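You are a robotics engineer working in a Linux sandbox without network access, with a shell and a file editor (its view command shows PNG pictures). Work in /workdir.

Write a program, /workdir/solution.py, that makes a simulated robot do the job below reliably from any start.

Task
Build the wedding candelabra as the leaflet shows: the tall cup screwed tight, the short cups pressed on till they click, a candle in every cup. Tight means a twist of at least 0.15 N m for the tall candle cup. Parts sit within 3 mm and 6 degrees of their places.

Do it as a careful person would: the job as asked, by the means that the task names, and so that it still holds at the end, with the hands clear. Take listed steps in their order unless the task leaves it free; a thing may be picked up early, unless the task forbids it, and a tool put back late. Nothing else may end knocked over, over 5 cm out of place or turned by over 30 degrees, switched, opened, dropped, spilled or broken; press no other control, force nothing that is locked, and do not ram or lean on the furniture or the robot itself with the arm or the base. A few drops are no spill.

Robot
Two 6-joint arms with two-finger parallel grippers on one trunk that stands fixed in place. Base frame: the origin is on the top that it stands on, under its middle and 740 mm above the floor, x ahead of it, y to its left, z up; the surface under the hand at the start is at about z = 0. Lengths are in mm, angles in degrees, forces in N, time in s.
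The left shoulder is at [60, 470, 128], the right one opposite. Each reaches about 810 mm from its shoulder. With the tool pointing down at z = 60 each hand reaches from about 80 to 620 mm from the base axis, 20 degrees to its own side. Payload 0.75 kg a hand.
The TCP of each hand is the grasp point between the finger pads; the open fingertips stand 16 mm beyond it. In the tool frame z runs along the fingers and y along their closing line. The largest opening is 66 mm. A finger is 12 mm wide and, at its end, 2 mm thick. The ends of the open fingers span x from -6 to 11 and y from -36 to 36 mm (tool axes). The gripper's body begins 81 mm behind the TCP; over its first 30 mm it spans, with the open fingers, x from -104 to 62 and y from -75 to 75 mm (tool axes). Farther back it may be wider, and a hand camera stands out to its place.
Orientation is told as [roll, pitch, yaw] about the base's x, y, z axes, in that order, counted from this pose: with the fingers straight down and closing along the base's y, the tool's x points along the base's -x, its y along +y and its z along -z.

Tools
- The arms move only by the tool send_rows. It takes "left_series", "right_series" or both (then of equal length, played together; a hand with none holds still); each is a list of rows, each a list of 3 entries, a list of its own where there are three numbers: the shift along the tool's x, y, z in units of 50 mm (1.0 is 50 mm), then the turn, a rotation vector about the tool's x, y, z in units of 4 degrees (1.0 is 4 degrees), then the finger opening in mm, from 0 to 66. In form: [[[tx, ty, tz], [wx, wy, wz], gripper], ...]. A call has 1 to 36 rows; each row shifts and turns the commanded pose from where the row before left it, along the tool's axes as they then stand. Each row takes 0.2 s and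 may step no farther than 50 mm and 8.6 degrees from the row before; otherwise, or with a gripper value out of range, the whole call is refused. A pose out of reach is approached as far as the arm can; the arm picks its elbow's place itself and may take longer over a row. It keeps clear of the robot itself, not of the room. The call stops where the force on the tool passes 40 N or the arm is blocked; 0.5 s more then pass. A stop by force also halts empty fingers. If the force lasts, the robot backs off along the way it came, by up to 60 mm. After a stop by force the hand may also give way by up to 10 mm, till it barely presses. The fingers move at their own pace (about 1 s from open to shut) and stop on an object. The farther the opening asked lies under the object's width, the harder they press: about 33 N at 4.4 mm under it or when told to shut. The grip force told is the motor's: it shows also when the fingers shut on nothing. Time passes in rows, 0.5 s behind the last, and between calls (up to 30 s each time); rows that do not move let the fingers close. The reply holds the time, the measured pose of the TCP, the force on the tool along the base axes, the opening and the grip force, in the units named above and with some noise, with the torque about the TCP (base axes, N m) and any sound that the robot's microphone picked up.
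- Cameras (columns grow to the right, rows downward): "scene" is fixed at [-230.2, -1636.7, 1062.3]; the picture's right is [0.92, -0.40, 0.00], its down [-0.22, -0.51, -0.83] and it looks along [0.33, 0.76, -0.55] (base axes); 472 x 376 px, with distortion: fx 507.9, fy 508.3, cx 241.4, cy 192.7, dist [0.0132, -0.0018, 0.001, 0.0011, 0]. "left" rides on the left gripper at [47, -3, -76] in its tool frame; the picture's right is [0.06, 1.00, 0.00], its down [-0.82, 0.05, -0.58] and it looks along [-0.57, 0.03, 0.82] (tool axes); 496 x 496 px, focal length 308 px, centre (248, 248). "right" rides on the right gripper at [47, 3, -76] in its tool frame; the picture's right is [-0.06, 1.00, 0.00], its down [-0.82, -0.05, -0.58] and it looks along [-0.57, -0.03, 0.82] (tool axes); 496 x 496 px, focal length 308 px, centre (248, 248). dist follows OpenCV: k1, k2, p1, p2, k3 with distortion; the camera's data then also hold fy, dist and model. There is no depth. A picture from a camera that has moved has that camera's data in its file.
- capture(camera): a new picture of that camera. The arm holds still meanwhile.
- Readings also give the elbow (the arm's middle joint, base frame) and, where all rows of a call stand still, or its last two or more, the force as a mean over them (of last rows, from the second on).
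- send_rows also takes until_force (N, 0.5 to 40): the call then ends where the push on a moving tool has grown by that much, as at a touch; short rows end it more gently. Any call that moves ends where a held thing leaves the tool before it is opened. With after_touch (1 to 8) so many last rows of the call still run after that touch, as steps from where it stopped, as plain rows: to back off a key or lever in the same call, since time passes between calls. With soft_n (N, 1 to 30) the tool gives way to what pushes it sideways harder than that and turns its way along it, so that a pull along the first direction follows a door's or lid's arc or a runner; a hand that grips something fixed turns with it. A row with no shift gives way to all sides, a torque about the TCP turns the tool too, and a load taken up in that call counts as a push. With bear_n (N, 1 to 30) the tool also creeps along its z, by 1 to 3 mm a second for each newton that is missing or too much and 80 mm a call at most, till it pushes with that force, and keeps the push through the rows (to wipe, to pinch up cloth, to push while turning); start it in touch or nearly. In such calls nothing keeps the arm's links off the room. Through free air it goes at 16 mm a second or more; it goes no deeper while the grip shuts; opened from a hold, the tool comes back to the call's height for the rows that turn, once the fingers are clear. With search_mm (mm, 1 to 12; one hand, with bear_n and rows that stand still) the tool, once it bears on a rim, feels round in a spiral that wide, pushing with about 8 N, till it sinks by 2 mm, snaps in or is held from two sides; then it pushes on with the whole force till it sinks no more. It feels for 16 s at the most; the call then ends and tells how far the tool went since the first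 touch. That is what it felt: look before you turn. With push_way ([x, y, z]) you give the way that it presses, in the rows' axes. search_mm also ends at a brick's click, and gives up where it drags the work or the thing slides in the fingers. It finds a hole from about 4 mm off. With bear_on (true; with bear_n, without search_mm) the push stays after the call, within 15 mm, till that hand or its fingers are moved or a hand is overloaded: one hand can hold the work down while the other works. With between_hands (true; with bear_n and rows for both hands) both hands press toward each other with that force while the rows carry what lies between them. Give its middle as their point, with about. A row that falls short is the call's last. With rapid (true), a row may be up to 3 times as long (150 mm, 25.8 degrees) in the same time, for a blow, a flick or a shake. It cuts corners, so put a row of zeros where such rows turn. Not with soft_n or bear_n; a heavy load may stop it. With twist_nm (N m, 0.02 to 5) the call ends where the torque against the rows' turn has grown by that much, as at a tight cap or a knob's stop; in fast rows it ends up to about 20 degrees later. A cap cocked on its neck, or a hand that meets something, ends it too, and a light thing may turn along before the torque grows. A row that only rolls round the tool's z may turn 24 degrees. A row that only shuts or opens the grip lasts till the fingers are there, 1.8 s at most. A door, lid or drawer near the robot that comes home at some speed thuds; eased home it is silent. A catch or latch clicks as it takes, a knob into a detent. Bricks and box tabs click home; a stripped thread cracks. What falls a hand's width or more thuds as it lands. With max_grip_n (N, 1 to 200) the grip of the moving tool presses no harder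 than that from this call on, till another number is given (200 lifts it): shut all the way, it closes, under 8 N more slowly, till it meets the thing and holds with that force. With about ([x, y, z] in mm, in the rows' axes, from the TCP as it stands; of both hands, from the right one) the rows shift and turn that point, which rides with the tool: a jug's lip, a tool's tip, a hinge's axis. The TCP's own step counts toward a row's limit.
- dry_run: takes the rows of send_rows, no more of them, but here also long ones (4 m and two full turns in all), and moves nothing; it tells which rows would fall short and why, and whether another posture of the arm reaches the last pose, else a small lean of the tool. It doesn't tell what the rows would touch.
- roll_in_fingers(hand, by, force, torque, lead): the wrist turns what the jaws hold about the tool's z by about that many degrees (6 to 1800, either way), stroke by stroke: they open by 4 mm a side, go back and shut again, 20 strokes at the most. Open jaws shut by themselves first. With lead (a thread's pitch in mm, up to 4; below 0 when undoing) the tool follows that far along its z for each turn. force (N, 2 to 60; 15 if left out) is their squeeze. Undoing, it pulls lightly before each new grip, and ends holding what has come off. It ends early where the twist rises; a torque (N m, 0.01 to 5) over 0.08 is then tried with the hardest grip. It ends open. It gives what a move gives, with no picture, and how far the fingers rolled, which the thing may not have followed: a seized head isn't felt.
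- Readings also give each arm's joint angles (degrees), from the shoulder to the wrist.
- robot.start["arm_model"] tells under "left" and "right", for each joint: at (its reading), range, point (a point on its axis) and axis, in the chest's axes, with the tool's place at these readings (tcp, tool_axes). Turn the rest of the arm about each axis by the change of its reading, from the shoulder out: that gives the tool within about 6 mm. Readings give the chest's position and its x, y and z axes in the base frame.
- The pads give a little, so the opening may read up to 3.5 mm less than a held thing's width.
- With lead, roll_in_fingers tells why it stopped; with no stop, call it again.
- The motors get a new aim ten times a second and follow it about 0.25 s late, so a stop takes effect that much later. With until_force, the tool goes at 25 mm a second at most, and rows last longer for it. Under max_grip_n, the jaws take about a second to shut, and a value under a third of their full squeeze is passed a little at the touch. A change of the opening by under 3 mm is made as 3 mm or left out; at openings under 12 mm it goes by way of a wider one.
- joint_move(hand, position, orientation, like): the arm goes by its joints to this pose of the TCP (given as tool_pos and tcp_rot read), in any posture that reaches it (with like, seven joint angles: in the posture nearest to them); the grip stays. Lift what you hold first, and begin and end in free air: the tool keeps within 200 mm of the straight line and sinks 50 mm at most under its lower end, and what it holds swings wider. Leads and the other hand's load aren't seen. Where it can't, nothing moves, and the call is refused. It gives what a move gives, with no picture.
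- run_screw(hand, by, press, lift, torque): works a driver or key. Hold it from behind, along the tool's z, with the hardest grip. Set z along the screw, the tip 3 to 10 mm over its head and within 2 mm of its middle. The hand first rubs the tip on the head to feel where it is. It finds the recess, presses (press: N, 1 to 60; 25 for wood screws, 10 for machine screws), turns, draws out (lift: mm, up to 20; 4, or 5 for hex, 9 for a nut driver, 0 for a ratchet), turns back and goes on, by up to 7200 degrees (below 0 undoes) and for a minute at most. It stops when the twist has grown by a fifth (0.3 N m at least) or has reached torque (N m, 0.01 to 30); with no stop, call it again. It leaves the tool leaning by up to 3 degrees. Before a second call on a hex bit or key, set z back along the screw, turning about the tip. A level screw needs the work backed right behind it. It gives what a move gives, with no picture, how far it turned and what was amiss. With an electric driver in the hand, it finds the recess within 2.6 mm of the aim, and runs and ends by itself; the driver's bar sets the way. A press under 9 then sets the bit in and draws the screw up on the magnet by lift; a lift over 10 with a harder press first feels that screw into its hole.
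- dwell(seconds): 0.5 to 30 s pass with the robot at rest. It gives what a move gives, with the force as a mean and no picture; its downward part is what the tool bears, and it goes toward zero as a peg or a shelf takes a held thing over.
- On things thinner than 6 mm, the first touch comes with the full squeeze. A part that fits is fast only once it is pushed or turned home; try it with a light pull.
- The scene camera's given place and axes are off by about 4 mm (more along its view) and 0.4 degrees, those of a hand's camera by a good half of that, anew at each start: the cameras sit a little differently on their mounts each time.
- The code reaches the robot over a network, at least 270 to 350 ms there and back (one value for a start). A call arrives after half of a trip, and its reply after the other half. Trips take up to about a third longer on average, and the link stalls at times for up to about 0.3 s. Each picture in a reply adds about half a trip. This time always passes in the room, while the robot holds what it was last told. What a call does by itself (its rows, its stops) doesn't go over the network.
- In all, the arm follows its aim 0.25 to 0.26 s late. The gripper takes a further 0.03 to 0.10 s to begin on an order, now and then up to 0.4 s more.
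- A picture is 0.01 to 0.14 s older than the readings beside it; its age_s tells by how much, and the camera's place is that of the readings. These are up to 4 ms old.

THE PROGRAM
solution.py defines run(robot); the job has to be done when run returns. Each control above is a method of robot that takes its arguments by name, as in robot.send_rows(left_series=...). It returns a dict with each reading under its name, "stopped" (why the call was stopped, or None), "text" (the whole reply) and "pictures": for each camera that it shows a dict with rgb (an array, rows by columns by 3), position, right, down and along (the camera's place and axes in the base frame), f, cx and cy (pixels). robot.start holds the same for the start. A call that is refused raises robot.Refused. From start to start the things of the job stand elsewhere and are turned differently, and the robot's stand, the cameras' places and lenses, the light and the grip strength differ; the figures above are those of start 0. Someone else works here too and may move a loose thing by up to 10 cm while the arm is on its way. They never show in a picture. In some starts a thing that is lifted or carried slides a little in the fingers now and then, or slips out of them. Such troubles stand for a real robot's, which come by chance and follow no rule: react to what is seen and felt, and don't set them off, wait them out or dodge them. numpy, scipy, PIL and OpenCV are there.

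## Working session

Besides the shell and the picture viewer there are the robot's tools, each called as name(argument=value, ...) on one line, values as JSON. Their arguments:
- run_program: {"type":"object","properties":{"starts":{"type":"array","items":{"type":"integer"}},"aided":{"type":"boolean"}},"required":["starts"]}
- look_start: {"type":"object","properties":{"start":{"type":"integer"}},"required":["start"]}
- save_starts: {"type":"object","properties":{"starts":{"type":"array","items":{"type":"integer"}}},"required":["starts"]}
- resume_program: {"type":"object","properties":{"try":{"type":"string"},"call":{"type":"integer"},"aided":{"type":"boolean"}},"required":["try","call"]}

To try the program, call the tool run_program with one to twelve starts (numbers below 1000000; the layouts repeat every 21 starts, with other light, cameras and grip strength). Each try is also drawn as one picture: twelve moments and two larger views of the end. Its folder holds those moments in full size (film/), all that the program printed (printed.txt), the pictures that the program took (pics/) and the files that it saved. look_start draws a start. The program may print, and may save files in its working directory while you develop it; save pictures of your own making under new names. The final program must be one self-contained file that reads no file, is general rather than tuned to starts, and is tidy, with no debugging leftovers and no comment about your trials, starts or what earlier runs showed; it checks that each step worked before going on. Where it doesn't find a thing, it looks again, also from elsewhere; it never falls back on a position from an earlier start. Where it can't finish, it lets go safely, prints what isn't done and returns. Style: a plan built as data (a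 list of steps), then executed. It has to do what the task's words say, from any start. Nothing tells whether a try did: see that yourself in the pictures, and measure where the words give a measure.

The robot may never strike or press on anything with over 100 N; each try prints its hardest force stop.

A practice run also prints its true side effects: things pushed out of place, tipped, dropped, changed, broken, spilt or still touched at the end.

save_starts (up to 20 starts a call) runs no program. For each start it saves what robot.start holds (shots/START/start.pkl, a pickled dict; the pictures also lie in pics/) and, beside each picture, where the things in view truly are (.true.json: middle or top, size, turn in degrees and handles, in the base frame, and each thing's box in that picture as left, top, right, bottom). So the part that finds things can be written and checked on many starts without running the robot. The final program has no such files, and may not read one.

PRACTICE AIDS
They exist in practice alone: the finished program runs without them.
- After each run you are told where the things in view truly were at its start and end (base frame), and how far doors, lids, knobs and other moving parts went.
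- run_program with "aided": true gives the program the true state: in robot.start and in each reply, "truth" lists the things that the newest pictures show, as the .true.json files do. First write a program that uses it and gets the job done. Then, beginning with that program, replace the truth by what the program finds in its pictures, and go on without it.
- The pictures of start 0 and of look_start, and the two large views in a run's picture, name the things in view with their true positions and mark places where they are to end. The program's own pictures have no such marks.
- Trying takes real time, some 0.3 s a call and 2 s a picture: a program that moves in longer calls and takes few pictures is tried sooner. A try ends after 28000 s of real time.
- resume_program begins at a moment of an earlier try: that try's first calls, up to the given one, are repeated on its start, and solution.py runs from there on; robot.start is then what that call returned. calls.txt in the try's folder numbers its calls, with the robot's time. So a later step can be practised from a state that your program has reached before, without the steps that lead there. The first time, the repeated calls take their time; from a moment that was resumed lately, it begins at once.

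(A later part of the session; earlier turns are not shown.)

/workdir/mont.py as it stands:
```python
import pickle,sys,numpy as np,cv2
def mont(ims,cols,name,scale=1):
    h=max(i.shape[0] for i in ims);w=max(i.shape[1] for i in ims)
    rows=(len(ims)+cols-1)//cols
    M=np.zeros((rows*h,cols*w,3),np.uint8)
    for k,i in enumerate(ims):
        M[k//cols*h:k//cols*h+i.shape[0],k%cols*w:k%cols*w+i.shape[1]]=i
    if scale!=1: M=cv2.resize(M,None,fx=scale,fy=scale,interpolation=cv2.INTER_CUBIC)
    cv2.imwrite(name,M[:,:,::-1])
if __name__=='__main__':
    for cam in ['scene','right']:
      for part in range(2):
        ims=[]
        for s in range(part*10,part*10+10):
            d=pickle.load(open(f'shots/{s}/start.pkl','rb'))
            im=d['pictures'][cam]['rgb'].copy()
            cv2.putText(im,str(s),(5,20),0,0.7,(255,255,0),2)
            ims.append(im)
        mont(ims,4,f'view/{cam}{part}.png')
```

View /workdir/view/scene0.png

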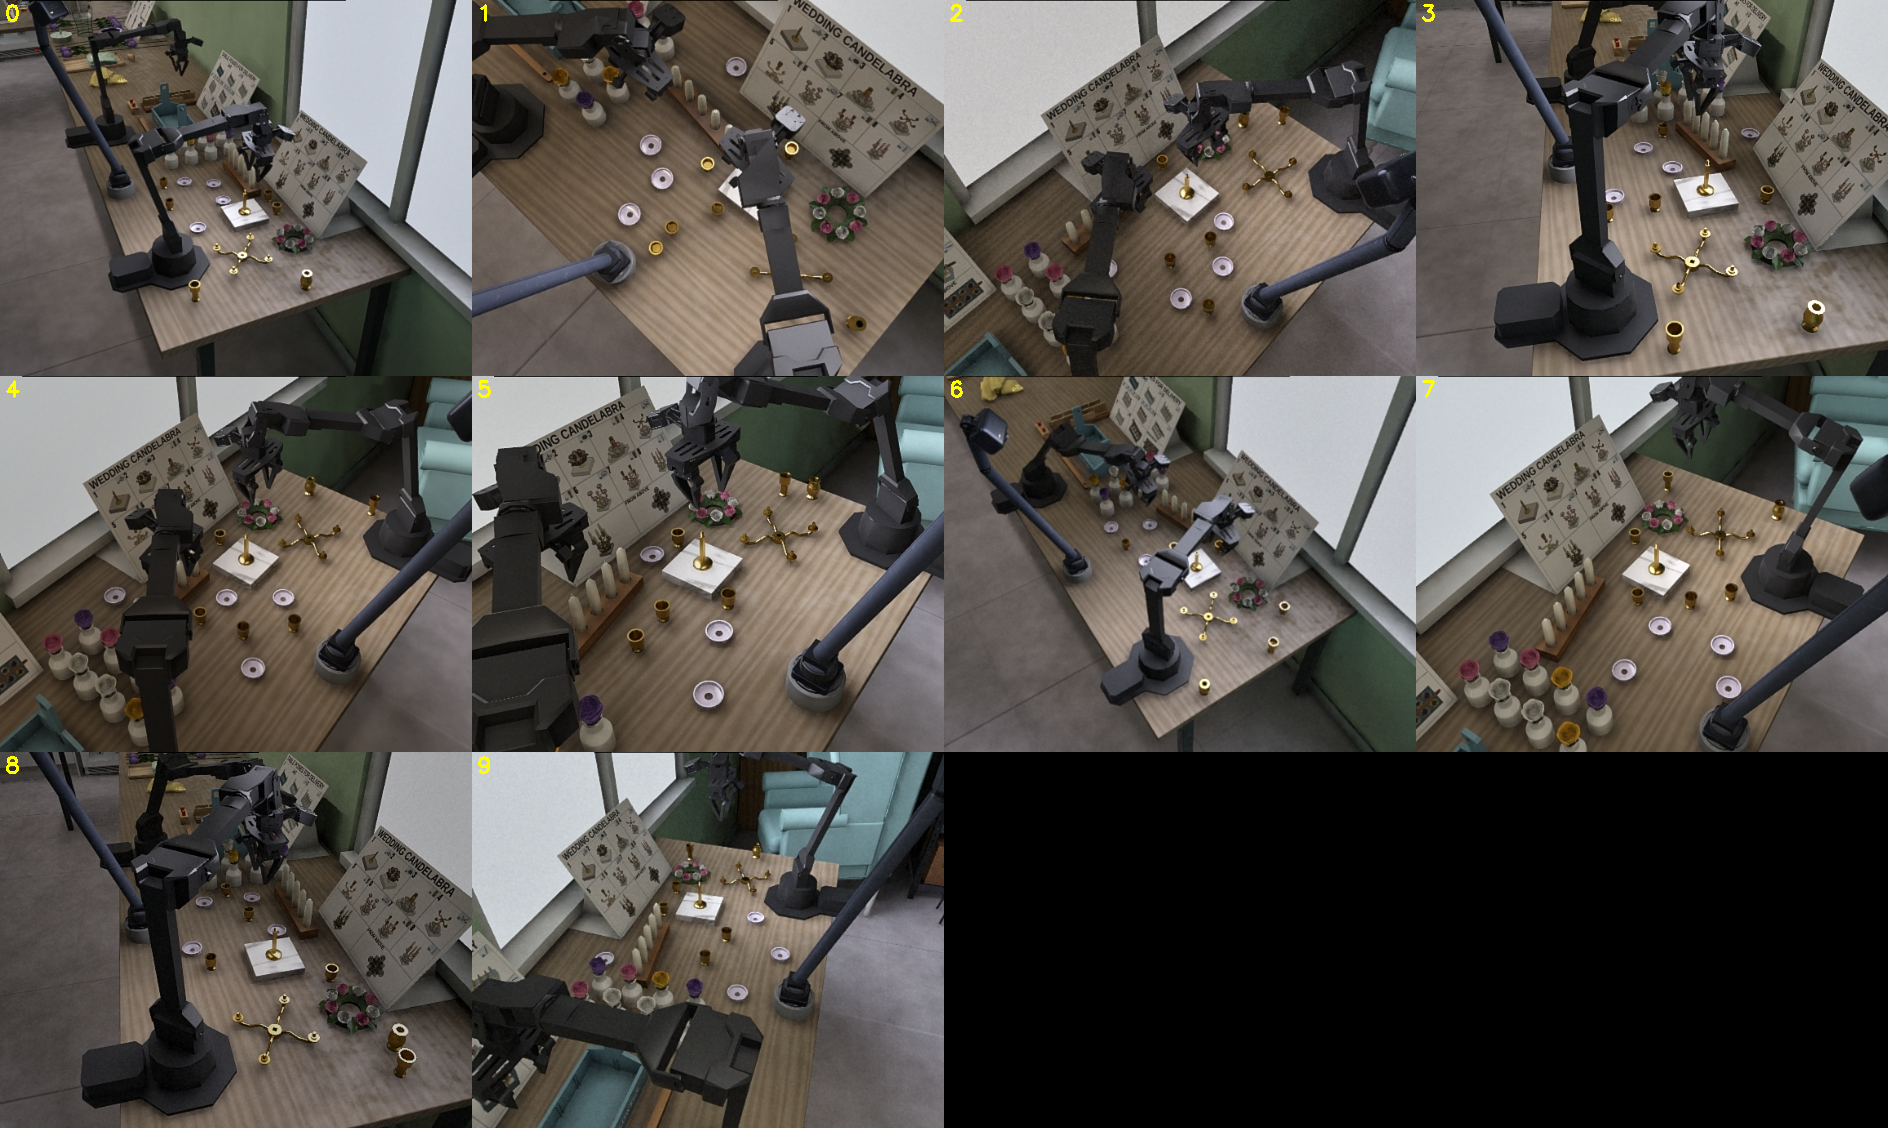

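View /workdir/view/right0.png

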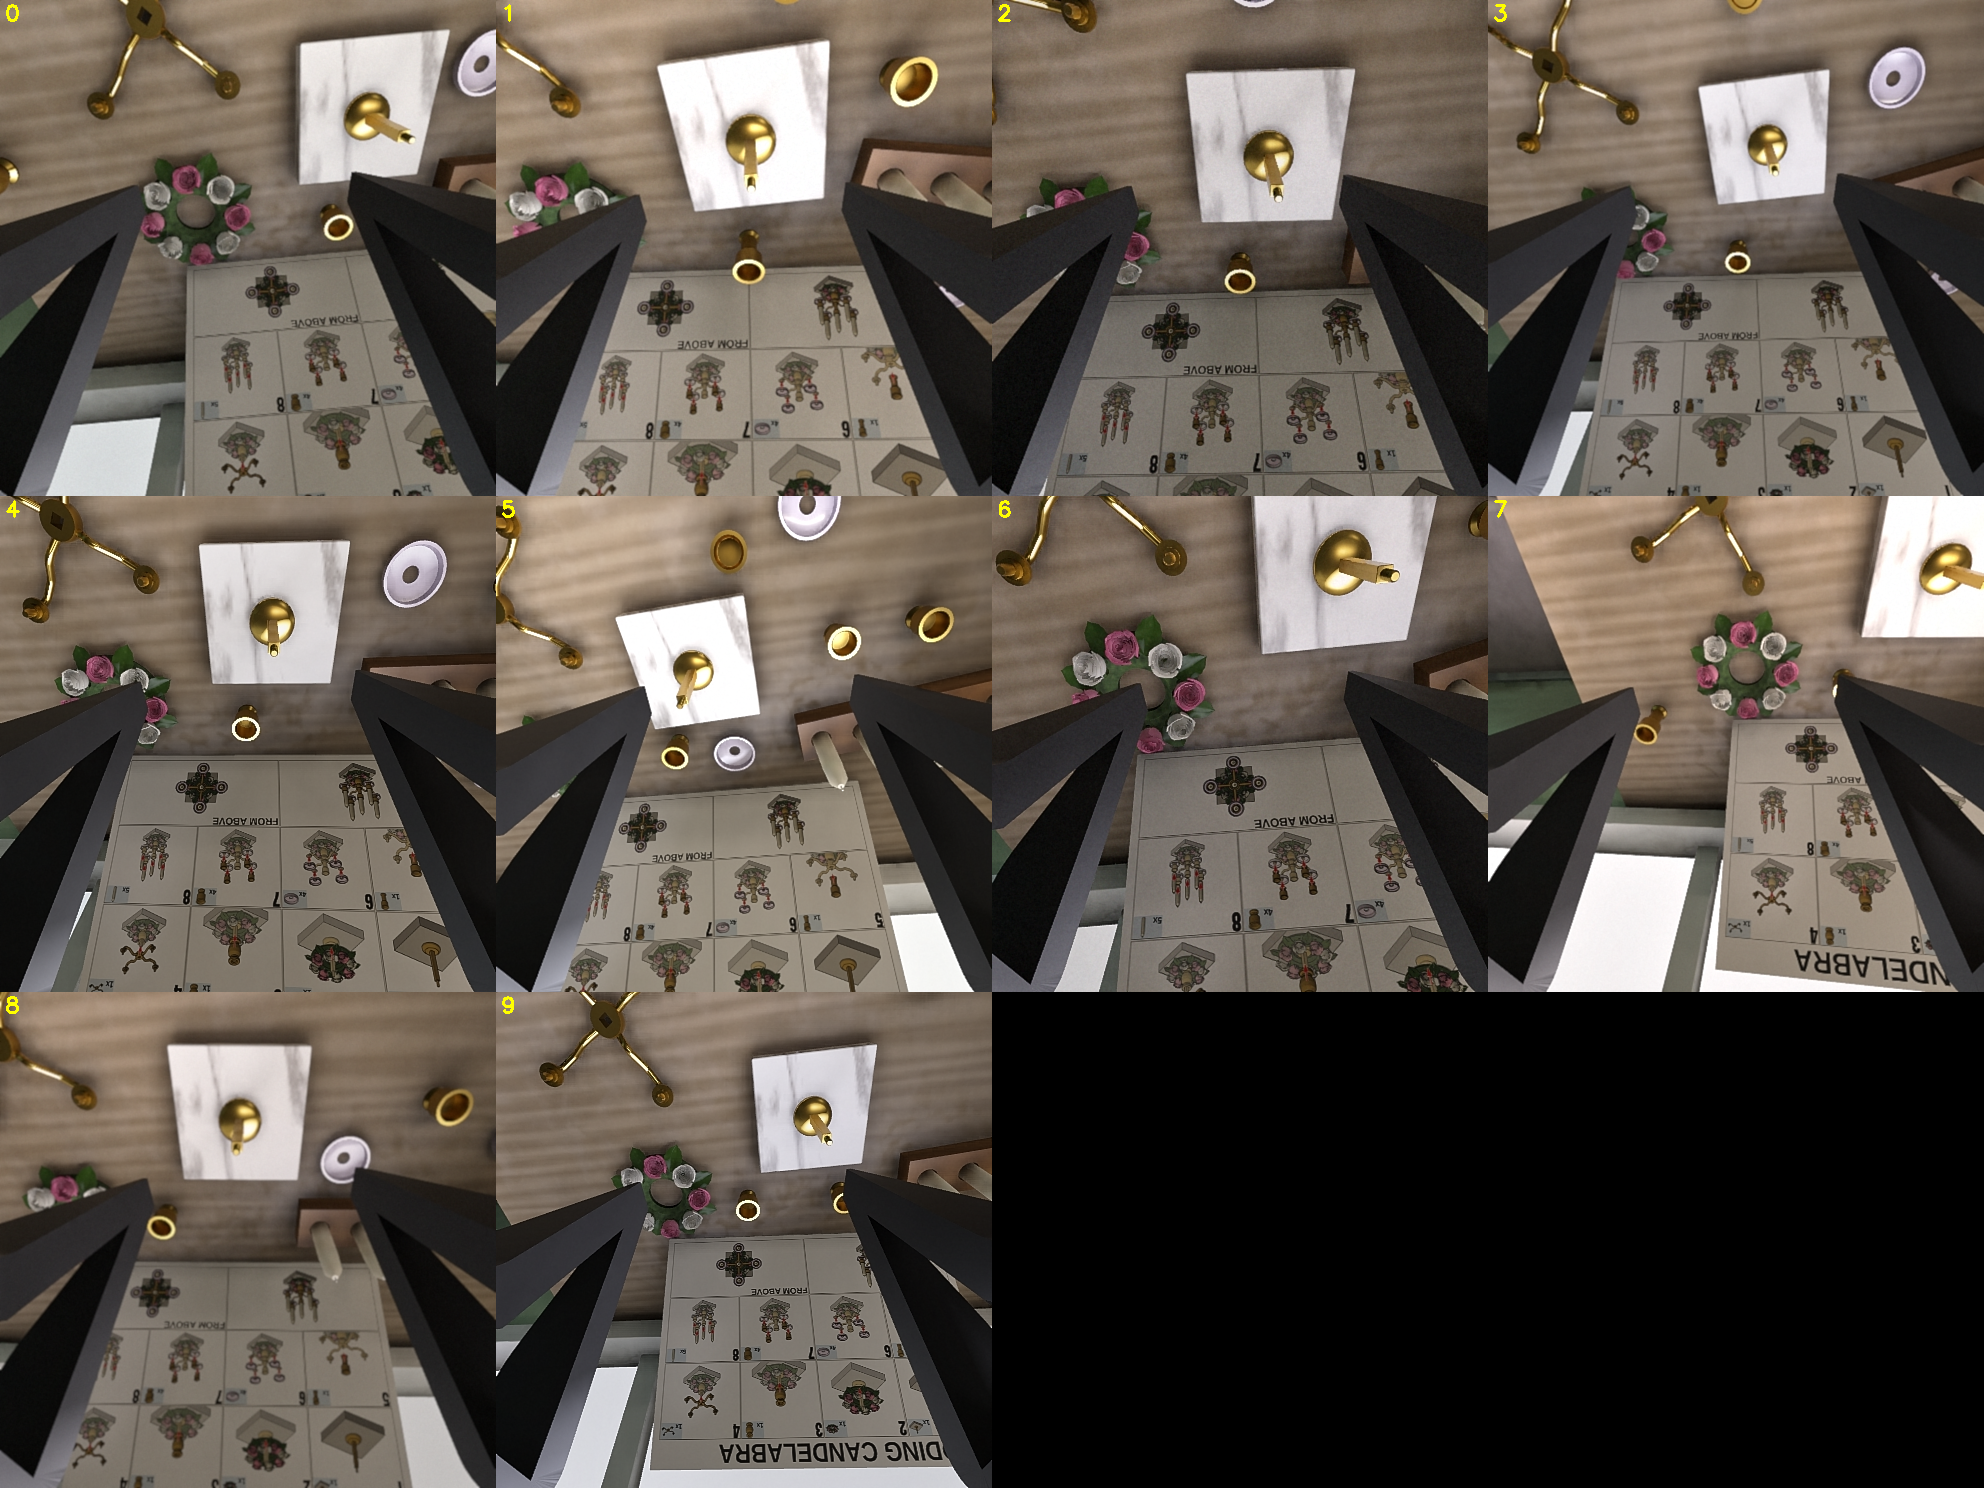

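View /workdir/view/scene1.png

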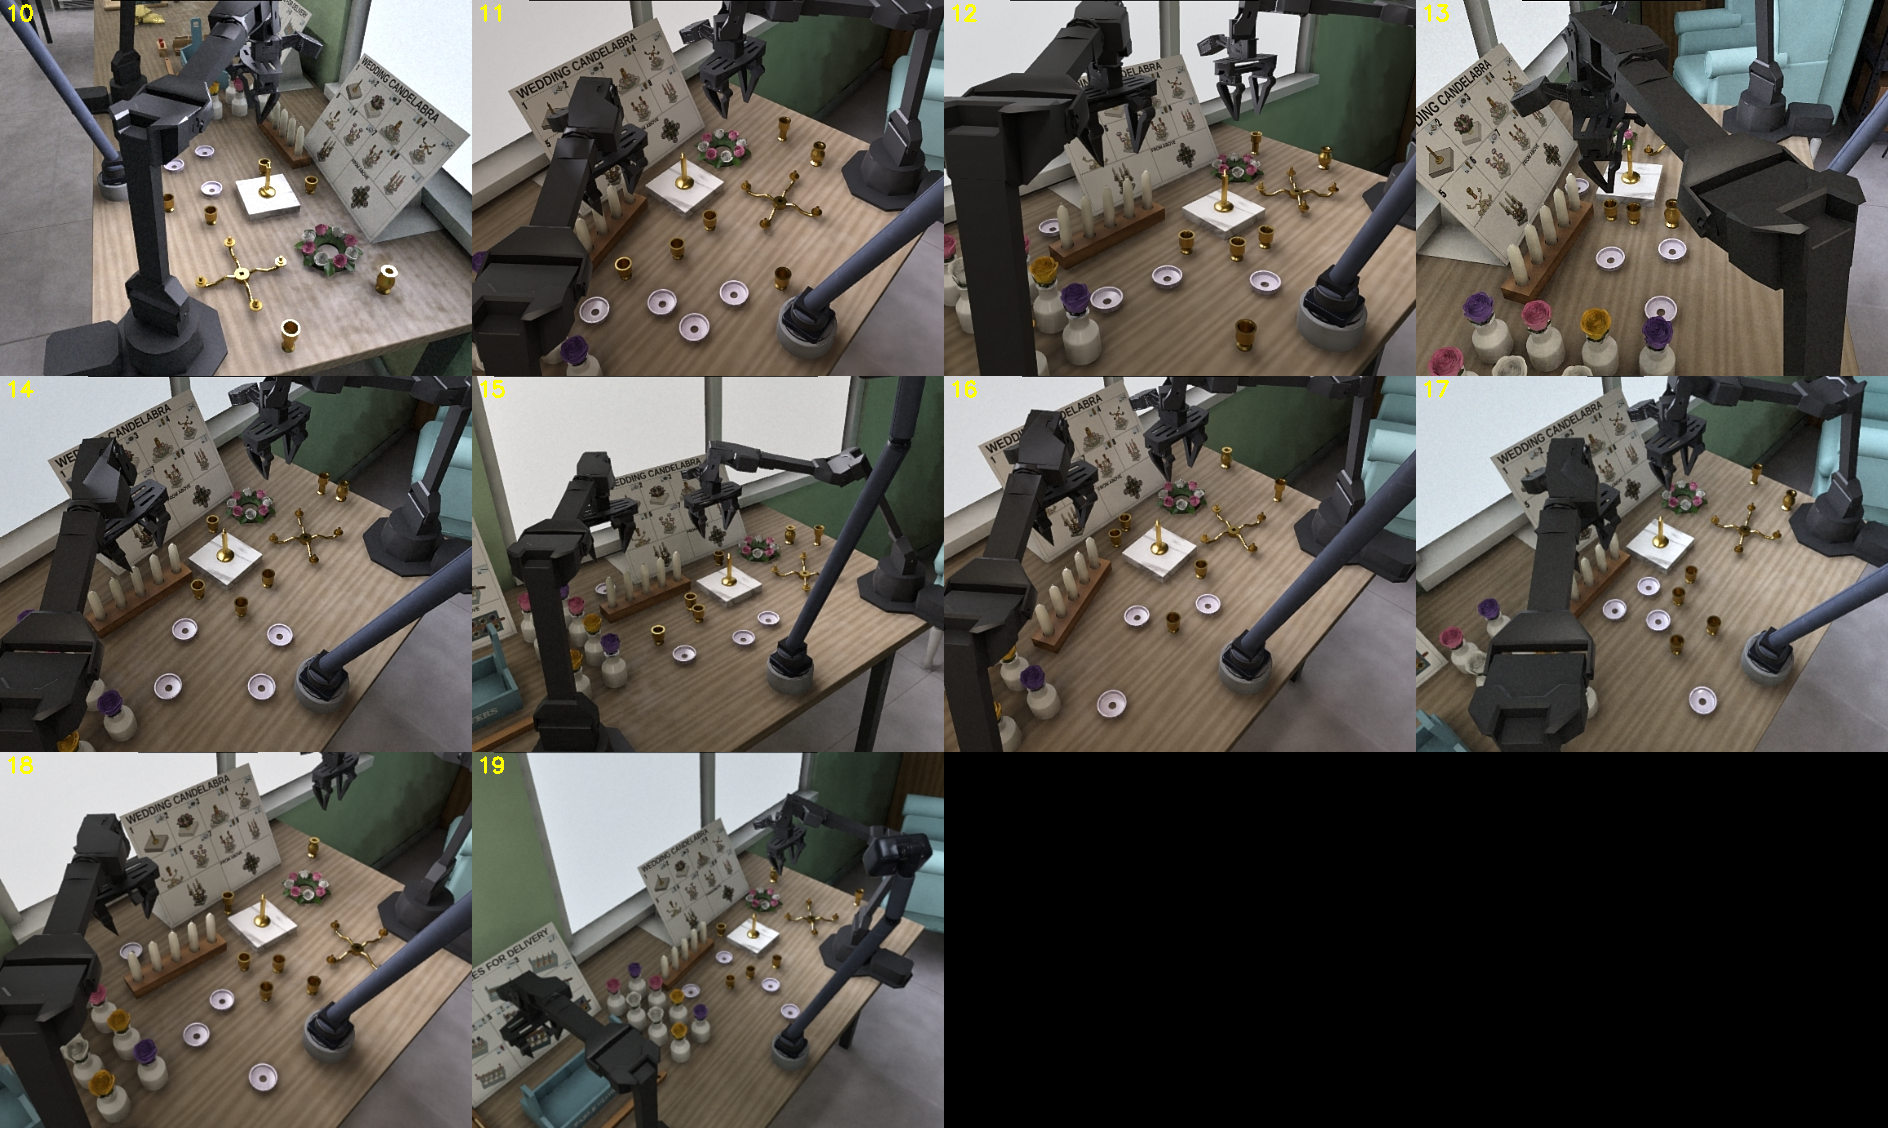

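```bash
cd /workdir; python3 - <<'E'
import pickle,cv2,numpy as np
from mont import mont
ims=[]
for s in [4,2]:
    d=pickle.load(open(f'shots/{s}/start.pkl','rb'))
    im=d['pictures']['right']['rgb'][::-1,::-1][0:250,40:440]
    ims.append(cv2.resize(im,None,fx=3.5,fy=3.5,interpolation=cv2.INTER_CUBIC))
mont(ims,1,'view/leaf.png')
E
```

```text
(no output)
```

View /workdir/view/leaf.png

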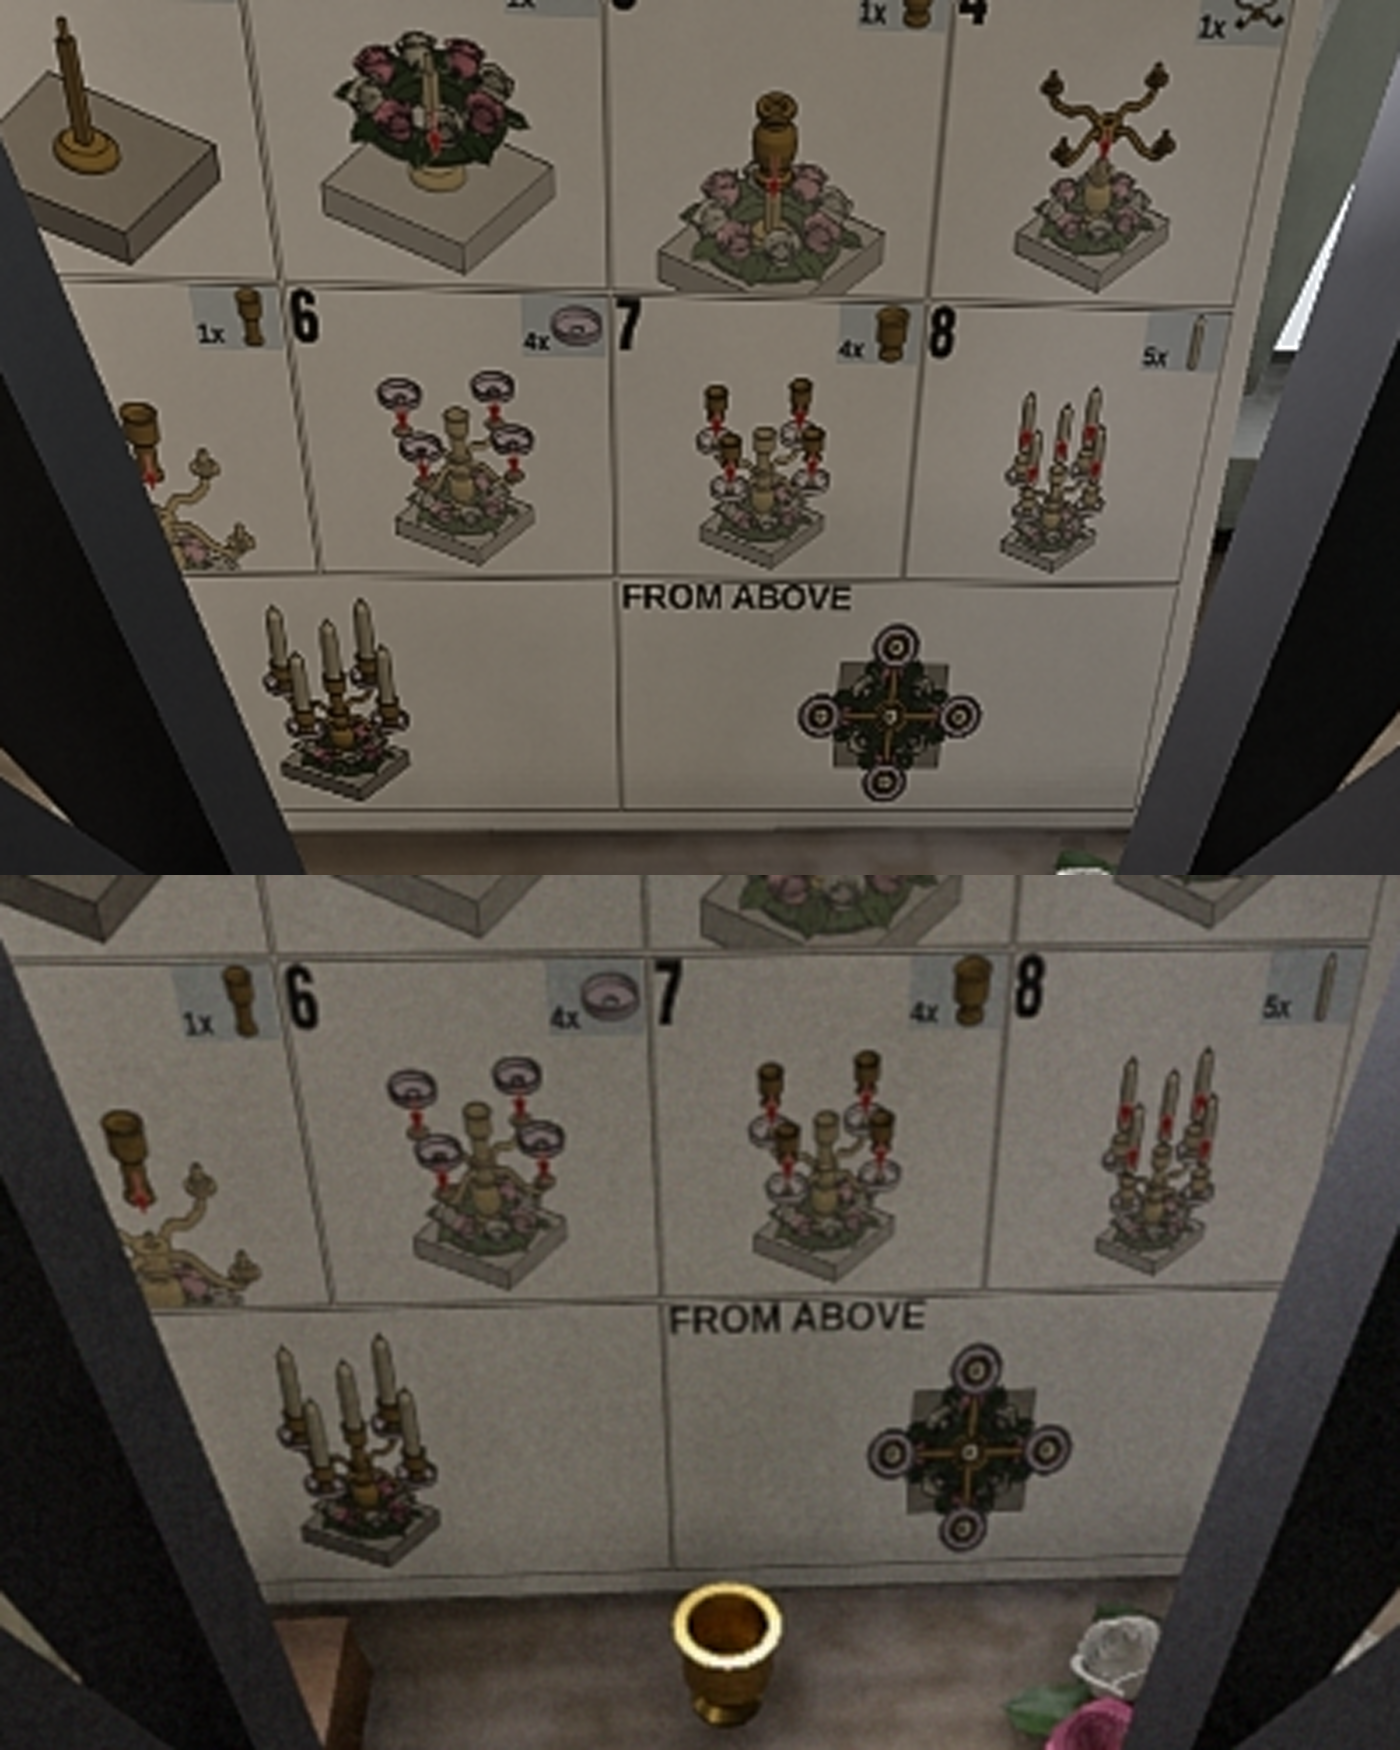

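```bash
cd /workdir; mkdir -p dev; cat > dev/base0.py <<'E'
import numpy as np, pickle, os, time
from scipy.spatial.transform import Rotation as Rot
R0=np.diag([-1.,1,-1])
def rpy2R(a): return Rot.from_euler('xyz',a,degrees=True).as_matrix()@R0
def R2rpy(R): return Rot.from_matrix(R@R0.T).as_euler('xyz',degrees=True)
LOG=[]
def slim(r):
    return r
class Arm:
    def __init__(s,robot,side):
        s.robot=robot;s.side=side;s.r=robot.start
        s.p=np.array(s.r[side+'_tool_pos'],float);s.R=rpy2R(s.r[side+'_tcp_rot']);s.g=66
    def meas(s): return np.array(s.r[s.side+'_tool_pos'],float),rpy2R(s.r[s.side+'_tcp_rot'])
    def rows(s,p,R,g=None,step=40,ang=7,p0=None,R0_=None):
        p0=s.p if p0 is None else p0; Ra=s.R if R0_ is None else R0_
        g=s.g if g is None else g
        rv=Rot.from_matrix(Ra.T@R).as_rotvec(degrees=True)
        n=max(1,int(np.ceil(max(np.linalg.norm(p-p0)/step,np.linalg.norm(rv)/ang))))
        out=[];dR=Rot.from_rotvec(rv/n,degrees=True).as_matrix()
        for i in range(n):
            out.append([(Ra.T@(p-p0)/n/50).tolist(),(rv/n/4).tolist(),float(g)]);Ra=Ra@dR
        return out
    def go(s,p,R=None,g=None,step=40,still=0,**kw):
        p=np.array(p,float);R=s.R if R is None else R
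        rows=s.rows(p,R,g,step)
        if g is not None: s.g=g
        rows+=[[[0,0,0],[0,0,0],float(s.g)]]*still
        while rows:
            t=time.time()
            s.r=s.robot.send_rows(**{s.side+'_series':rows[:36]},**kw);rows=rows[36:]
        s.p=p;s.R=R
        m,Rm=s.meas()
        print('go',s.side,p.round(1),R2rpy(R).round(1),'->',(m-p).round(1),Rot.from_matrix(Rm@R.T).as_rotvec(degrees=True).round(1),s.r['stopped'],'F',s.r[s.side+'_contact_force'],list(s.r.get('pictures',{})),round(time.time()-t,2),s.r['clock'])
        return s.r
    def snap(s,tag=''):
        t=time.time()
        r=s.robot.capture(camera=s.side)
        LOG.append((tag,s.side,r,s.r.get('text'),s.p.copy(),s.R.copy()))
        return r
def dump():
    pickle.dump(LOG,open('log.pkl','wb'))
E
cat dev/base0.py > solution.py; cat >> solution.py <<'E'
def run(robot):
    print(os.getcwd(),os.listdir('.'),os.path.exists('/workdir/dev'),os.cpu_count())
    print([m for m in dir(robot) if not m.startswith('_')])
    a=Arm(robot,'right')
    r=a.go(a.p+[0,0,0],still=1);print(r['text']);print(r.keys())
    r=a.go(a.p+[0,0,0],still=1)
    r=a.go(a.p+[-40,0,0])
    r=a.go(a.p+[0,0,0])
    r=a.go(a.p+[0,0,0])
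    r=a.go(a.p+[40,0,0])
    r=a.go(a.p+[0,0,-40])
    r=a.go(a.p+[0,0,0])
    r=a.go(a.p+[0,0,40])
    for i in range(6): a.go(a.p+[0,1,0])
    for i in range(6): a.go(a.p+[0,-1,0])
    for i in range(6): a.go(a.p+[1,0,0])
    for i in range(6): a.go(a.p+[-1,0,0])
    r=a.snap();print(r['text'],r.keys())
    r=robot.dry_run(right_series=a.rows(np.array([500,-50,250.]),a.R));print(r)
    a.go([400,-400,250],rpy2R([0,-25,0]));a.snap('leaf')
    a.go([440,-330,250],rpy2R([0,-25,0]));a.snap('leaf')
    a.go([440,-450,250],rpy2R([0,-25,0]));a.snap('leaf')
    dump()
E
```

```text
(no output)
```

run_program(starts=[0], aided=true)

```text
start 0: the program ran to its end; ended at 41 s after 41 calls; force stops 0; side effects: none; picture: runs/003_start0/film.png
truly, at the start (base frame, mm): marble plinth middle [360.0, -330.0, 58.0], turned -90.0 degrees; rose ring middle [455.0, -515.0, 19.0], turned -90.0 degrees; candelabra column middle [386.0, -714.0, 28.0], turned -175.0 degrees; candelabra crosspiece middle [266.0, -525.0, 18.0], turned -42.0 degrees; drip dish middle [326.0, -215.0, 7.0], turned -122.0 degrees; drip dish middle [236.0, -39.0, 7.0], turned 98.0 degrees; drip dish middle [335.0, -96.0, 7.0], turned -129.0 degrees; drip dish middle [187.0, -331.0, 7.0], turned 112.0 degrees; dinner candle middle [445.0, -205.0, 63.0], turned -90.0 degrees; dinner candle middle [445.0, -155.0, 63.0], turned -90.0 degrees; dinner candle middle [445.0, -105.0, 63.0], turned -90.0 degrees; dinner candle middle [445.0, -55.0, 63.0], turned -90.0 degrees; dinner candle middle [445.0, -5.0, 63.0], turned -90.0 degrees; tall candle cup middle [72.0, -632.0, 30.0], turned 158.0 degrees; short candle cup middle [136.0, -176.0, 20.0], turned -161.0 degrees; short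 candle cup middle [483.0, -268.0, 20.0], turned -6.0 degrees
truly, at the end (base frame, mm): marble plinth middle [360.0, -330.0, 58.0], turned -90.0 degrees; rose ring middle [455.0, -515.0, 19.0], turned -90.0 degrees; candelabra column middle [386.0, -714.0, 28.0], turned -175.0 degrees; candelabra crosspiece middle [266.0, -525.0, 18.0], turned -42.0 degrees; drip dish middle [326.0, -215.0, 7.0], turned -122.0 degrees; drip dish middle [236.0, -39.0, 7.0], turned 98.0 degrees; drip dish middle [335.0, -96.0, 7.0], turned -129.0 degrees; drip dish middle [187.0, -331.0, 7.0], turned 112.0 degrees; dinner candle middle [445.0, -205.0, 63.0], turned -90.0 degrees; dinner candle middle [445.0, -155.0, 63.0], turned -90.0 degrees; dinner candle middle [445.0, -105.0, 63.0], turned -90.0 degrees; dinner candle middle [445.0, -55.0, 63.0], turned -90.0 degrees; dinner candle middle [445.0, -5.0, 63.0], turned -90.0 degrees; tall candle cup middle [72.0, -632.0, 30.0], turned 158.0 degrees; short candle cup middle [136.0, -176.0, 20.0], turned -161.0 degrees; short candle cup middle [483.0, -268.0, 20.0], turned -6.0 degrees
 [0.0, 117.0]}, {'name': 'rose ring', 'centre': [455.0, -515.0, 19.0], 'size': [140.0, 140.0, 39.0], 'yaw': -90.0, 'tilt': 0, 'foot_top_z': [0.0, 39.0]}, {'name': 'candelabra column', 'centre': [386.0, -714.0, 28.0], 'size': [33.0, 31.0, 56.0], 'yaw': -175.0, 'tilt': 0, 'foot_top_z': [0.0, 56.0]}, {'name': 'candelabra crosspiece', 'centre': [266.0, -525.0, 18.0], 'size': [194.0, 194.0, 39.0], 'yaw': -42.0, 'tilt': 0, 'foot_top_z': [-1.0, 38.0]}, {'name': 'drip dish', 'centre': [326.0, -215.0, 7.0], 'size': [54.0, 54.0, 13.0], 'yaw': -122.0, 'tilt': 0, 'foot_top_z': [0.0, 13.0]}, {'name': 'drip dish', 'centre': [236.0, -39.0, 7.0], 'size': [54.0, 54.0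, 13.0], 'yaw': 98.0, 'tilt': 0, 'foot_top_z': [0.0, 13.0]}, {'name': 'drip dish', 'centre': [335.0, -96.0, 7.0], 'size': [54.0, 54.0, 13.0], 'yaw': -129.0, 'tilt': 0, 'foot_top_z': [0.0, 13.0]}, {'name': 'drip dish', 'centre': [187.0, -331.0, 7.0], 'size': [54.0, 54.0, 13.0], 'yaw': 112.0, 'tilt': 0, 'foot_top_z': [0.0, 13.0]}, {'name': 'dinner candle', 'centre': [445.0, -205.0, 63.0], 'size': [21.0, 21.0, 110.0], 'yaw': -90.0, 'tilt': 0, 'foot_top_z': [8.0, 118.0]}, {'name': 'dinner candle', 'centre': [445.0, -155.0, 63.0], 'size': [21.0, 21.0, 110.0], 'yaw': -90.0, 'tilt': 0, 'foot_top_z': [8.0, 118.0]}, {'name': 'dinner candle', 'centre': [445.0, -105.0, 63.0], 'size': [21.0, 21.0, 110.0], 'yaw': -90.0, 'tilt': 0, 'foot_top_z': [8.0, 118.0]}, {'name': 'dinner candle', 'centre': [445.0, -55.0, 63.0], 'size': [21.0, 21.0, 110.0], 'yaw': -90.0, 'tilt': 0, 'foot_top_z': [8.0, 118.0]}, {'name': 'dinner candle', 'centre': [445.0, -5.0, 63.0], 'size': [21.0, 21.0, 110.0], 'yaw': -90.0, 'tilt': 0, 'foot_top_z': [8.0, 118.0]}, {'name': 'tall candle cup', 'centre': [72.0, -632.0, 30.0], 'size': [31.0, 29.0, 60.0], 'yaw': 158.0, 'tilt': 0, 'foot_top_z': [0.0, 60.0]}, {'name': 'short candle cup', 'centre': [136.0, -176.0, 20.0], 'size': [31.0, 29.0, 39.0], 'yaw': -161.0, 'tilt': 0, 'foot_top_z': [0.0, 39.0]}, {'name': 'short candle cup', 'centre': [483.0, -268.0, 20.0], 'size': [31.0, 29.0, 39.0], 'yaw': -6.0, 'tilt': 0, 'foot_top_z': [0.0, 39.0]}], 'pictures': {}}
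go right [ 400. -400.  250.] [  0. -25.   0.] -> [ 1.4  1.2 -4.6] [-0.4  1.2  0. ] None F [4.0, 1.1, 2.5] [] 0.64 36.9
go right [ 440. -330.  250.] [  0. -25.   0.] -> [-2.8 -0.9 -0.9] [ 0.1  0.1 -0.1] None F [-4.0, -1.9, -3.9] [] 0.54 38.8
go right [ 440. -450.  250.] [  0. -25.   0.] -> [ 2.   2.3 -5. ] [-0.1  1.1  0.1] None F [5.7, 1.1, 3.0] [] 0.55 40.7
```

```bash
cd /workdir; ls -R runs/003_start0 | head -40; cut -c1-700 runs/003_start0/printed.txt | head -120; head -5 runs/003_start0/calls.txt | cut -c1-300
```

```text
runs/003_start0:
calls.txt
film
film.png
log.pkl
pics
printed.txt
solution.py

runs/003_start0/film:
00_0s.png
01_5s.png
02_5s.png
03_11s.png
04_16s.png
05_21s.png
06_21s.png
07_26s.png
08_31s.png
09_37s.png
10_37s.png
11_41s.png

runs/003_start0/pics:
000_left.json
000_left.png
000_right.json
000_right.png
000_scene.json
000_scene.png
040_right.json
040_right.png
044_right.json
044_right.png
046_right.json
046_right.png
048_right.json
048_right.png
/workdir/runs/003_start0 ['.link', 'solution.py', 'printed.txt', 'pics'] True 2
['Refused', 'start']
go right [ 336.4 -457.4  265.3] [-0.1  0.5 -0. ] -> [-0.1  0.2  0. ] [ 0.1 -0.  -0. ] None F [-1.2, 0.3, -0.8] [] 0.43 1.1
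clock: 1.1
left_tool_pos: [396.6, 470.4, 260.4]
left_tcp_rot: [0.0, 0.6, -0.1]
left_contact_force: [0.4, 0.3, 1.2]
left_mean force: [0.99, -0.06, 1.22]
left_moment: [-0.07, 0.1, 0.01]
left_finger_gap: 66.0
left_finger_force: 0.0
left_joint angles: [-0.1, -3.7, 0.0, 88.2, 0.0, 96.1, -0.2]
left_elbow: [99.9, 470.0, 431.2]
right_tool_pos: [336.3, -457.2, 265.3]
right_tcp_rot: [0.0, 0.5, 0.0]
right_contact_force: [-1.2, 0.3, -0.8]
right_mean force: [-0.76, 0.21, -0.87]
right_moment: [0.0, -0.09, -0.03]
right_finger_gap: 66.0
right_finger_force: 0.0
right_joint angles: [2.6, -15.0, 0.0, 98.9, 0.0, 96.6, 2.6]
right_elbow: [40.1, -471.0, 433.0]
right joints allow a turn about the tool's z of: [170.0, -170.0]
chest position: [0.1, 0.1, 128.1]
chest axes: [[1.0, 0.0, 0.0], [0.0, 1.0, 0.0], [0.0, 0.0, 1.0]]
dict_keys(['stopped', 'text', 'clock', 'left_tool_pos', 'left_tcp_rot', 'left_contact_force', 'left_mean force', 'left_moment', 'left_finger_gap', 'left_finger_force', 'left_joint angles', 'left_elbow', 'right_tool_pos', 'right_tcp_rot', 'right_contact_force', 'right_mean force', 'right_moment', 'right_finger_gap', 'right_finger_force', 'right_joint angles', 'right_elbow', "right joints allow a turn about the tool's z of", 'chest position', 'chest axes', 'truth', 'pictures'])
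go right [ 336.4 -457.4  265.3] [-0.1  0.5 -0. ] -> [0.  0.2 0.1] [ 0.1 -0.  -0. ] None F [-0.6, 0.1, -0.9] [] 0.5 2.4
go right [ 296.4 -457.4  265.3] [-0.1  0.5 -0. ] -> [ 6.1  0.1 -2.1] [ 0.1  0.3 -0. ] None F [4.4, -0.4, 2.6] [] 0.43 3.4
go right [ 296.4 -457.4  265.3] [-0.1  0.5 -0. ] -> [ 4.1  0.5 -3. ] [ 0.1  0.4 -0. ] None F [5.1, 0.0, 2.0] [] 0.38 4.5
go right [ 296.4 -457.4  265.3] [-0.1  0.5 -0. ] -> [ 3.9  0.5 -3.1] [ 0.1  0.4 -0. ] None F [3.1, -0.1, 2.2] [] 0.48 5.5
go right [ 336.4 -457.4  265.3] [-0.1  0.5 -0. ] -> [-5.4  1.5 -2. ] [ 0.1  0.2 -0. ] None F [-3.9, -0.2, -2.1] [] 0.79 6.5
go right [ 336.4 -457.4  225.3] [-0.1  0.5 -0. ] -> [-0.4  1.5  3.1] [ 0.1 -0.4 -0. ] None F [1.8, 0.5, 1.6] [] 0.45 7.5
go right [ 336.4 -457.4  225.3] [-0.1  0.5 -0. ] -> [-0.4  1.4  1.6] [ 0.1 -0.4 -0.1] None F [0.0, 0.1, 3.3] [] 0.64 8.6
go right [ 336.4 -457.4  265.3] [-0.1  0.5 -0. ] -> [-2.4  1.5 -3.8] [ 0.1 -0.2 -0. ] None F [-3.4, -0.6, -3.6] [] 0.52 9.6
go right [ 336.4 -456.4  265.3] [-0.1  0.5 -0. ] -> [-2.3  0.2 -1.2] [ 0.1 -0.3 -0. ] None F [-4.4, -0.1, -4.4] [] 0.41 10.6
go right [ 336.4 -455.4  265.3] [-0.1  0.5 -0. ] -> [-2.1 -0.3 -0.9] [ 0.1 -0.3 -0. ] None F [-4.3, -0.3, -2.5] [] 0.82 11.6
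go right [ 336.4 -454.4  265.3] [-0.1  0.5 -0. ] -> [-2.1 -0.9 -0.8] [ 0.1 -0.3 -0. ] None F [-4.2, -0.2, -3.8] [] 0.44 12.6
go right [ 336.4 -453.4  265.3] [-0.1  0.5 -0. ] -> [-2.1 -1.1 -0.8] [ 0.1 -0.3 -0. ] None F [-4.2, -0.6, -4.3] [] 0.38 13.7
go right [ 336.4 -452.4  265.3] [-0.1  0.5 -0. ] -> [-2.2 -1.5 -0.1] [ 0.1 -0.3 -0. ] None F [-4.2, -0.2, -3.0] [] 0.47 14.7
go right [ 336.4 -451.4  265.3] [-0.1  0.5 -0. ] -> [-1.7 -0.8 -0.6] [ 0.1 -0.2 -0. ] None F [-3.8, 0.2, -4.5] [] 0.38 15.7
go right [ 336.4 -452.4  265.3] [-0.1  0.5 -0. ] -> [-1.6  0.3 -0.4] [ 0.1 -0.3 -0. ] None F [-3.0, -0.2, -2.1] [] 0.73 16.8
go right [ 336.4 -453.4  265.3] [-0.1  0.5 -0. ] -> [-1.6  0.3 -0.2] [ 0.1 -0.3 -0. ] None F [-2.4, 0.3, -2.6] [] 0.42 17.8
go right [ 336.4 -454.4  265.3] [-0.1  0.5 -0. ] -> [-1.6  0.8  0. ] [ 0.1 -0.3 -0. ] None F [-3.5, 1.0, -2.5] [] 0.37 18.8
go right [ 336.4 -455.4  265.3] [-0.1  0.5 -0. ] -> [-1.4  0.3  0.2] [ 0.1 -0.3 -0. ] None F [-1.7, 0.6, -1.5] [] 0.45 19.8
go right [ 336.4 -456.4  265.3] [-0.1  0.5 -0. ] -> [-1.4  0.2  0.2] [ 0.1 -0.3 -0. ] None F [-1.5, 0.3, -1.8] [] 0.36 20.9
go right [ 336.4 -457.4  265.3] [-0.1  0.5 -0. ] -> [-1.3  0.3  0.3] [ 0.1 -0.3 -0. ] None F [-2.1, 0.0, -1.7] [] 0.7 21.9
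go right [ 337.4 -457.4  265.3] [-0.1  0.5 -0. ] -> [-2.1  0.2  0. ] [ 0.1 -0.2 -0. ] None F [-4.2, 0.1, -3.8] [] 0.35 22.9
go right [ 338.4 -457.4  265.3] [-0.1  0.5 -0. ] -> [-2.9  0.2  0.2] [ 0.1 -0.2 -0.1] None F [-3.8, -0.2, -4.9] [] 0.43 24.0
go right [ 339.4 -457.4  265.3] [-0.1  0.5 -0. ] -> [-2.7  0.1 -0.1] [ 0.1 -0.2 -0.1] None F [-4.1, 0.0, -3.2] [] 0.37 25.0
go right [ 340.4 -457.4  265.3] [-0.1  0.5 -0. ] -> [-2.8  0.1 -0.3] [ 0.1 -0.1 -0.1] None F [-4.9, -0.3, -4.2] [] 0.45 26.1
go right [ 341.4 -457.4  265.3] [-0.1  0.5 -0. ] -> [-2.6  0.4 -0.2] [ 0.1 -0.1 -0. ] None F [-5.0, -0.4, -4.0] [] 0.72 27.1
go right [ 342.4 -457.4  265.3] [-0.1  0.5 -0. ] -> [-3.1  0.4 -0.2] [ 0.1 -0.1 -0.1] None F [-4.7, 0.4, -3.7] [] 0.35 28.1
go right [ 341.4 -457.4  265.3] [-0.1  0.5 -0. ] -> [-1.9  0.3  0.2] [ 0.1 -0.1 -0.1] None F [-2.3, -0.4, -1.4] [] 0.34 29.1
go right [ 340.4 -457.4  265.3] [-0.1  0.5 -0. ] -> [-0.8  0.3  0.3] [ 0.1 -0.1 -0. ] None F [-3.1, -0.3, -1.8] [] 0.35 30.2
go right [ 339.4 -457.4  265.3] [-0.1  0.5 -0. ] -> [0.2 0.4 0.4] [ 0.1 -0.2 -0. ] None F [-0.6, 0.0, -2.3] [] 0.35 31.2
go right [ 338.4 -457.4  265.3] [-0.1  0.5 -0. ] -> [1.2 0.4 0.4] [ 0.1 -0.1 -0. ] None F [2.3, 0.4, -0.2] [] 0.63 32.2
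go right [ 337.4 -457.4  265.3] [-0.1  0.5 -0. ] -> [2.1 0.4 0.4] [ 0.1 -0.1 -0. ] None F [2.4, 0.2, 0.9] [] 0.4 33.3
go right [ 336.4 -457.4  265.3] [-0.1  0.5 -0. ] -> [2.9 0.4 0.1] [ 0.1 -0.1 -0. ] None F [3.1, -0.4, 2.3] [] 0.46 34.3
taken dict_keys(['stopped', 'text', 'taken', 'truth', 'pictures'])
{'stopped': None, 'text': 'right hand would fall short: row 9, 10, 11 (row 9: the arm is stretched; short by 30.0 mm and 0.0 degrees; no clear posture reaches the last pose from here)', 'right hand would fall short': 'row 9, 10, 11 (row 9: the arm is stretched; short by 30.0 mm and 0.0 degrees; no clear posture reaches the last pose from here)', 'truth': [{'name': 'marble plinth', 'centre': [360.0, -330.0, 58.0], 'size': [130.0, 130.0, 116.0], 'yaw': -90.0, 'tilt': 0, 'foot_top_z': [0.0, 117.0]}, {'name': 'rose ring', 'centre': [455.0, -515.0, 19.0], 'size': [140.0, 140.0, 39.0], 'yaw': -90.0, 'tilt': 0, 'foot_top_z': [0.0, 39.0]}, {'name': 'candelabra column', 'centre': [386.0, -714.0, 28.0
go right [ 400. -400.  250.] [  0. -25.   0.] -> [ 1.4  1.2 -4.6] [-0.4  1.2  0. ] None F [4.0, 1.1, 2.5] [] 0.64 36.9
go right [ 440. -330.  250.] [  0. -25.   0.] -> [-2.8 -0.9 -0.9] [ 0.1  0.1 -0.1] None F [-4.0, -1.9, -3.9] [] 0.54 38.8
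go right [ 440. -450.  250.] [  0. -25.   0.] -> [ 2.   2.3 -5. ] [-0.1  1.1  0.1] None F [5.7, 1.1, 3.0] [] 0.55 40.7
1 1.1 s send_rows
2 2.4 s send_rows
3 3.4 s send_rows
4 4.5 s send_rows
5 5.5 s send_rows
```

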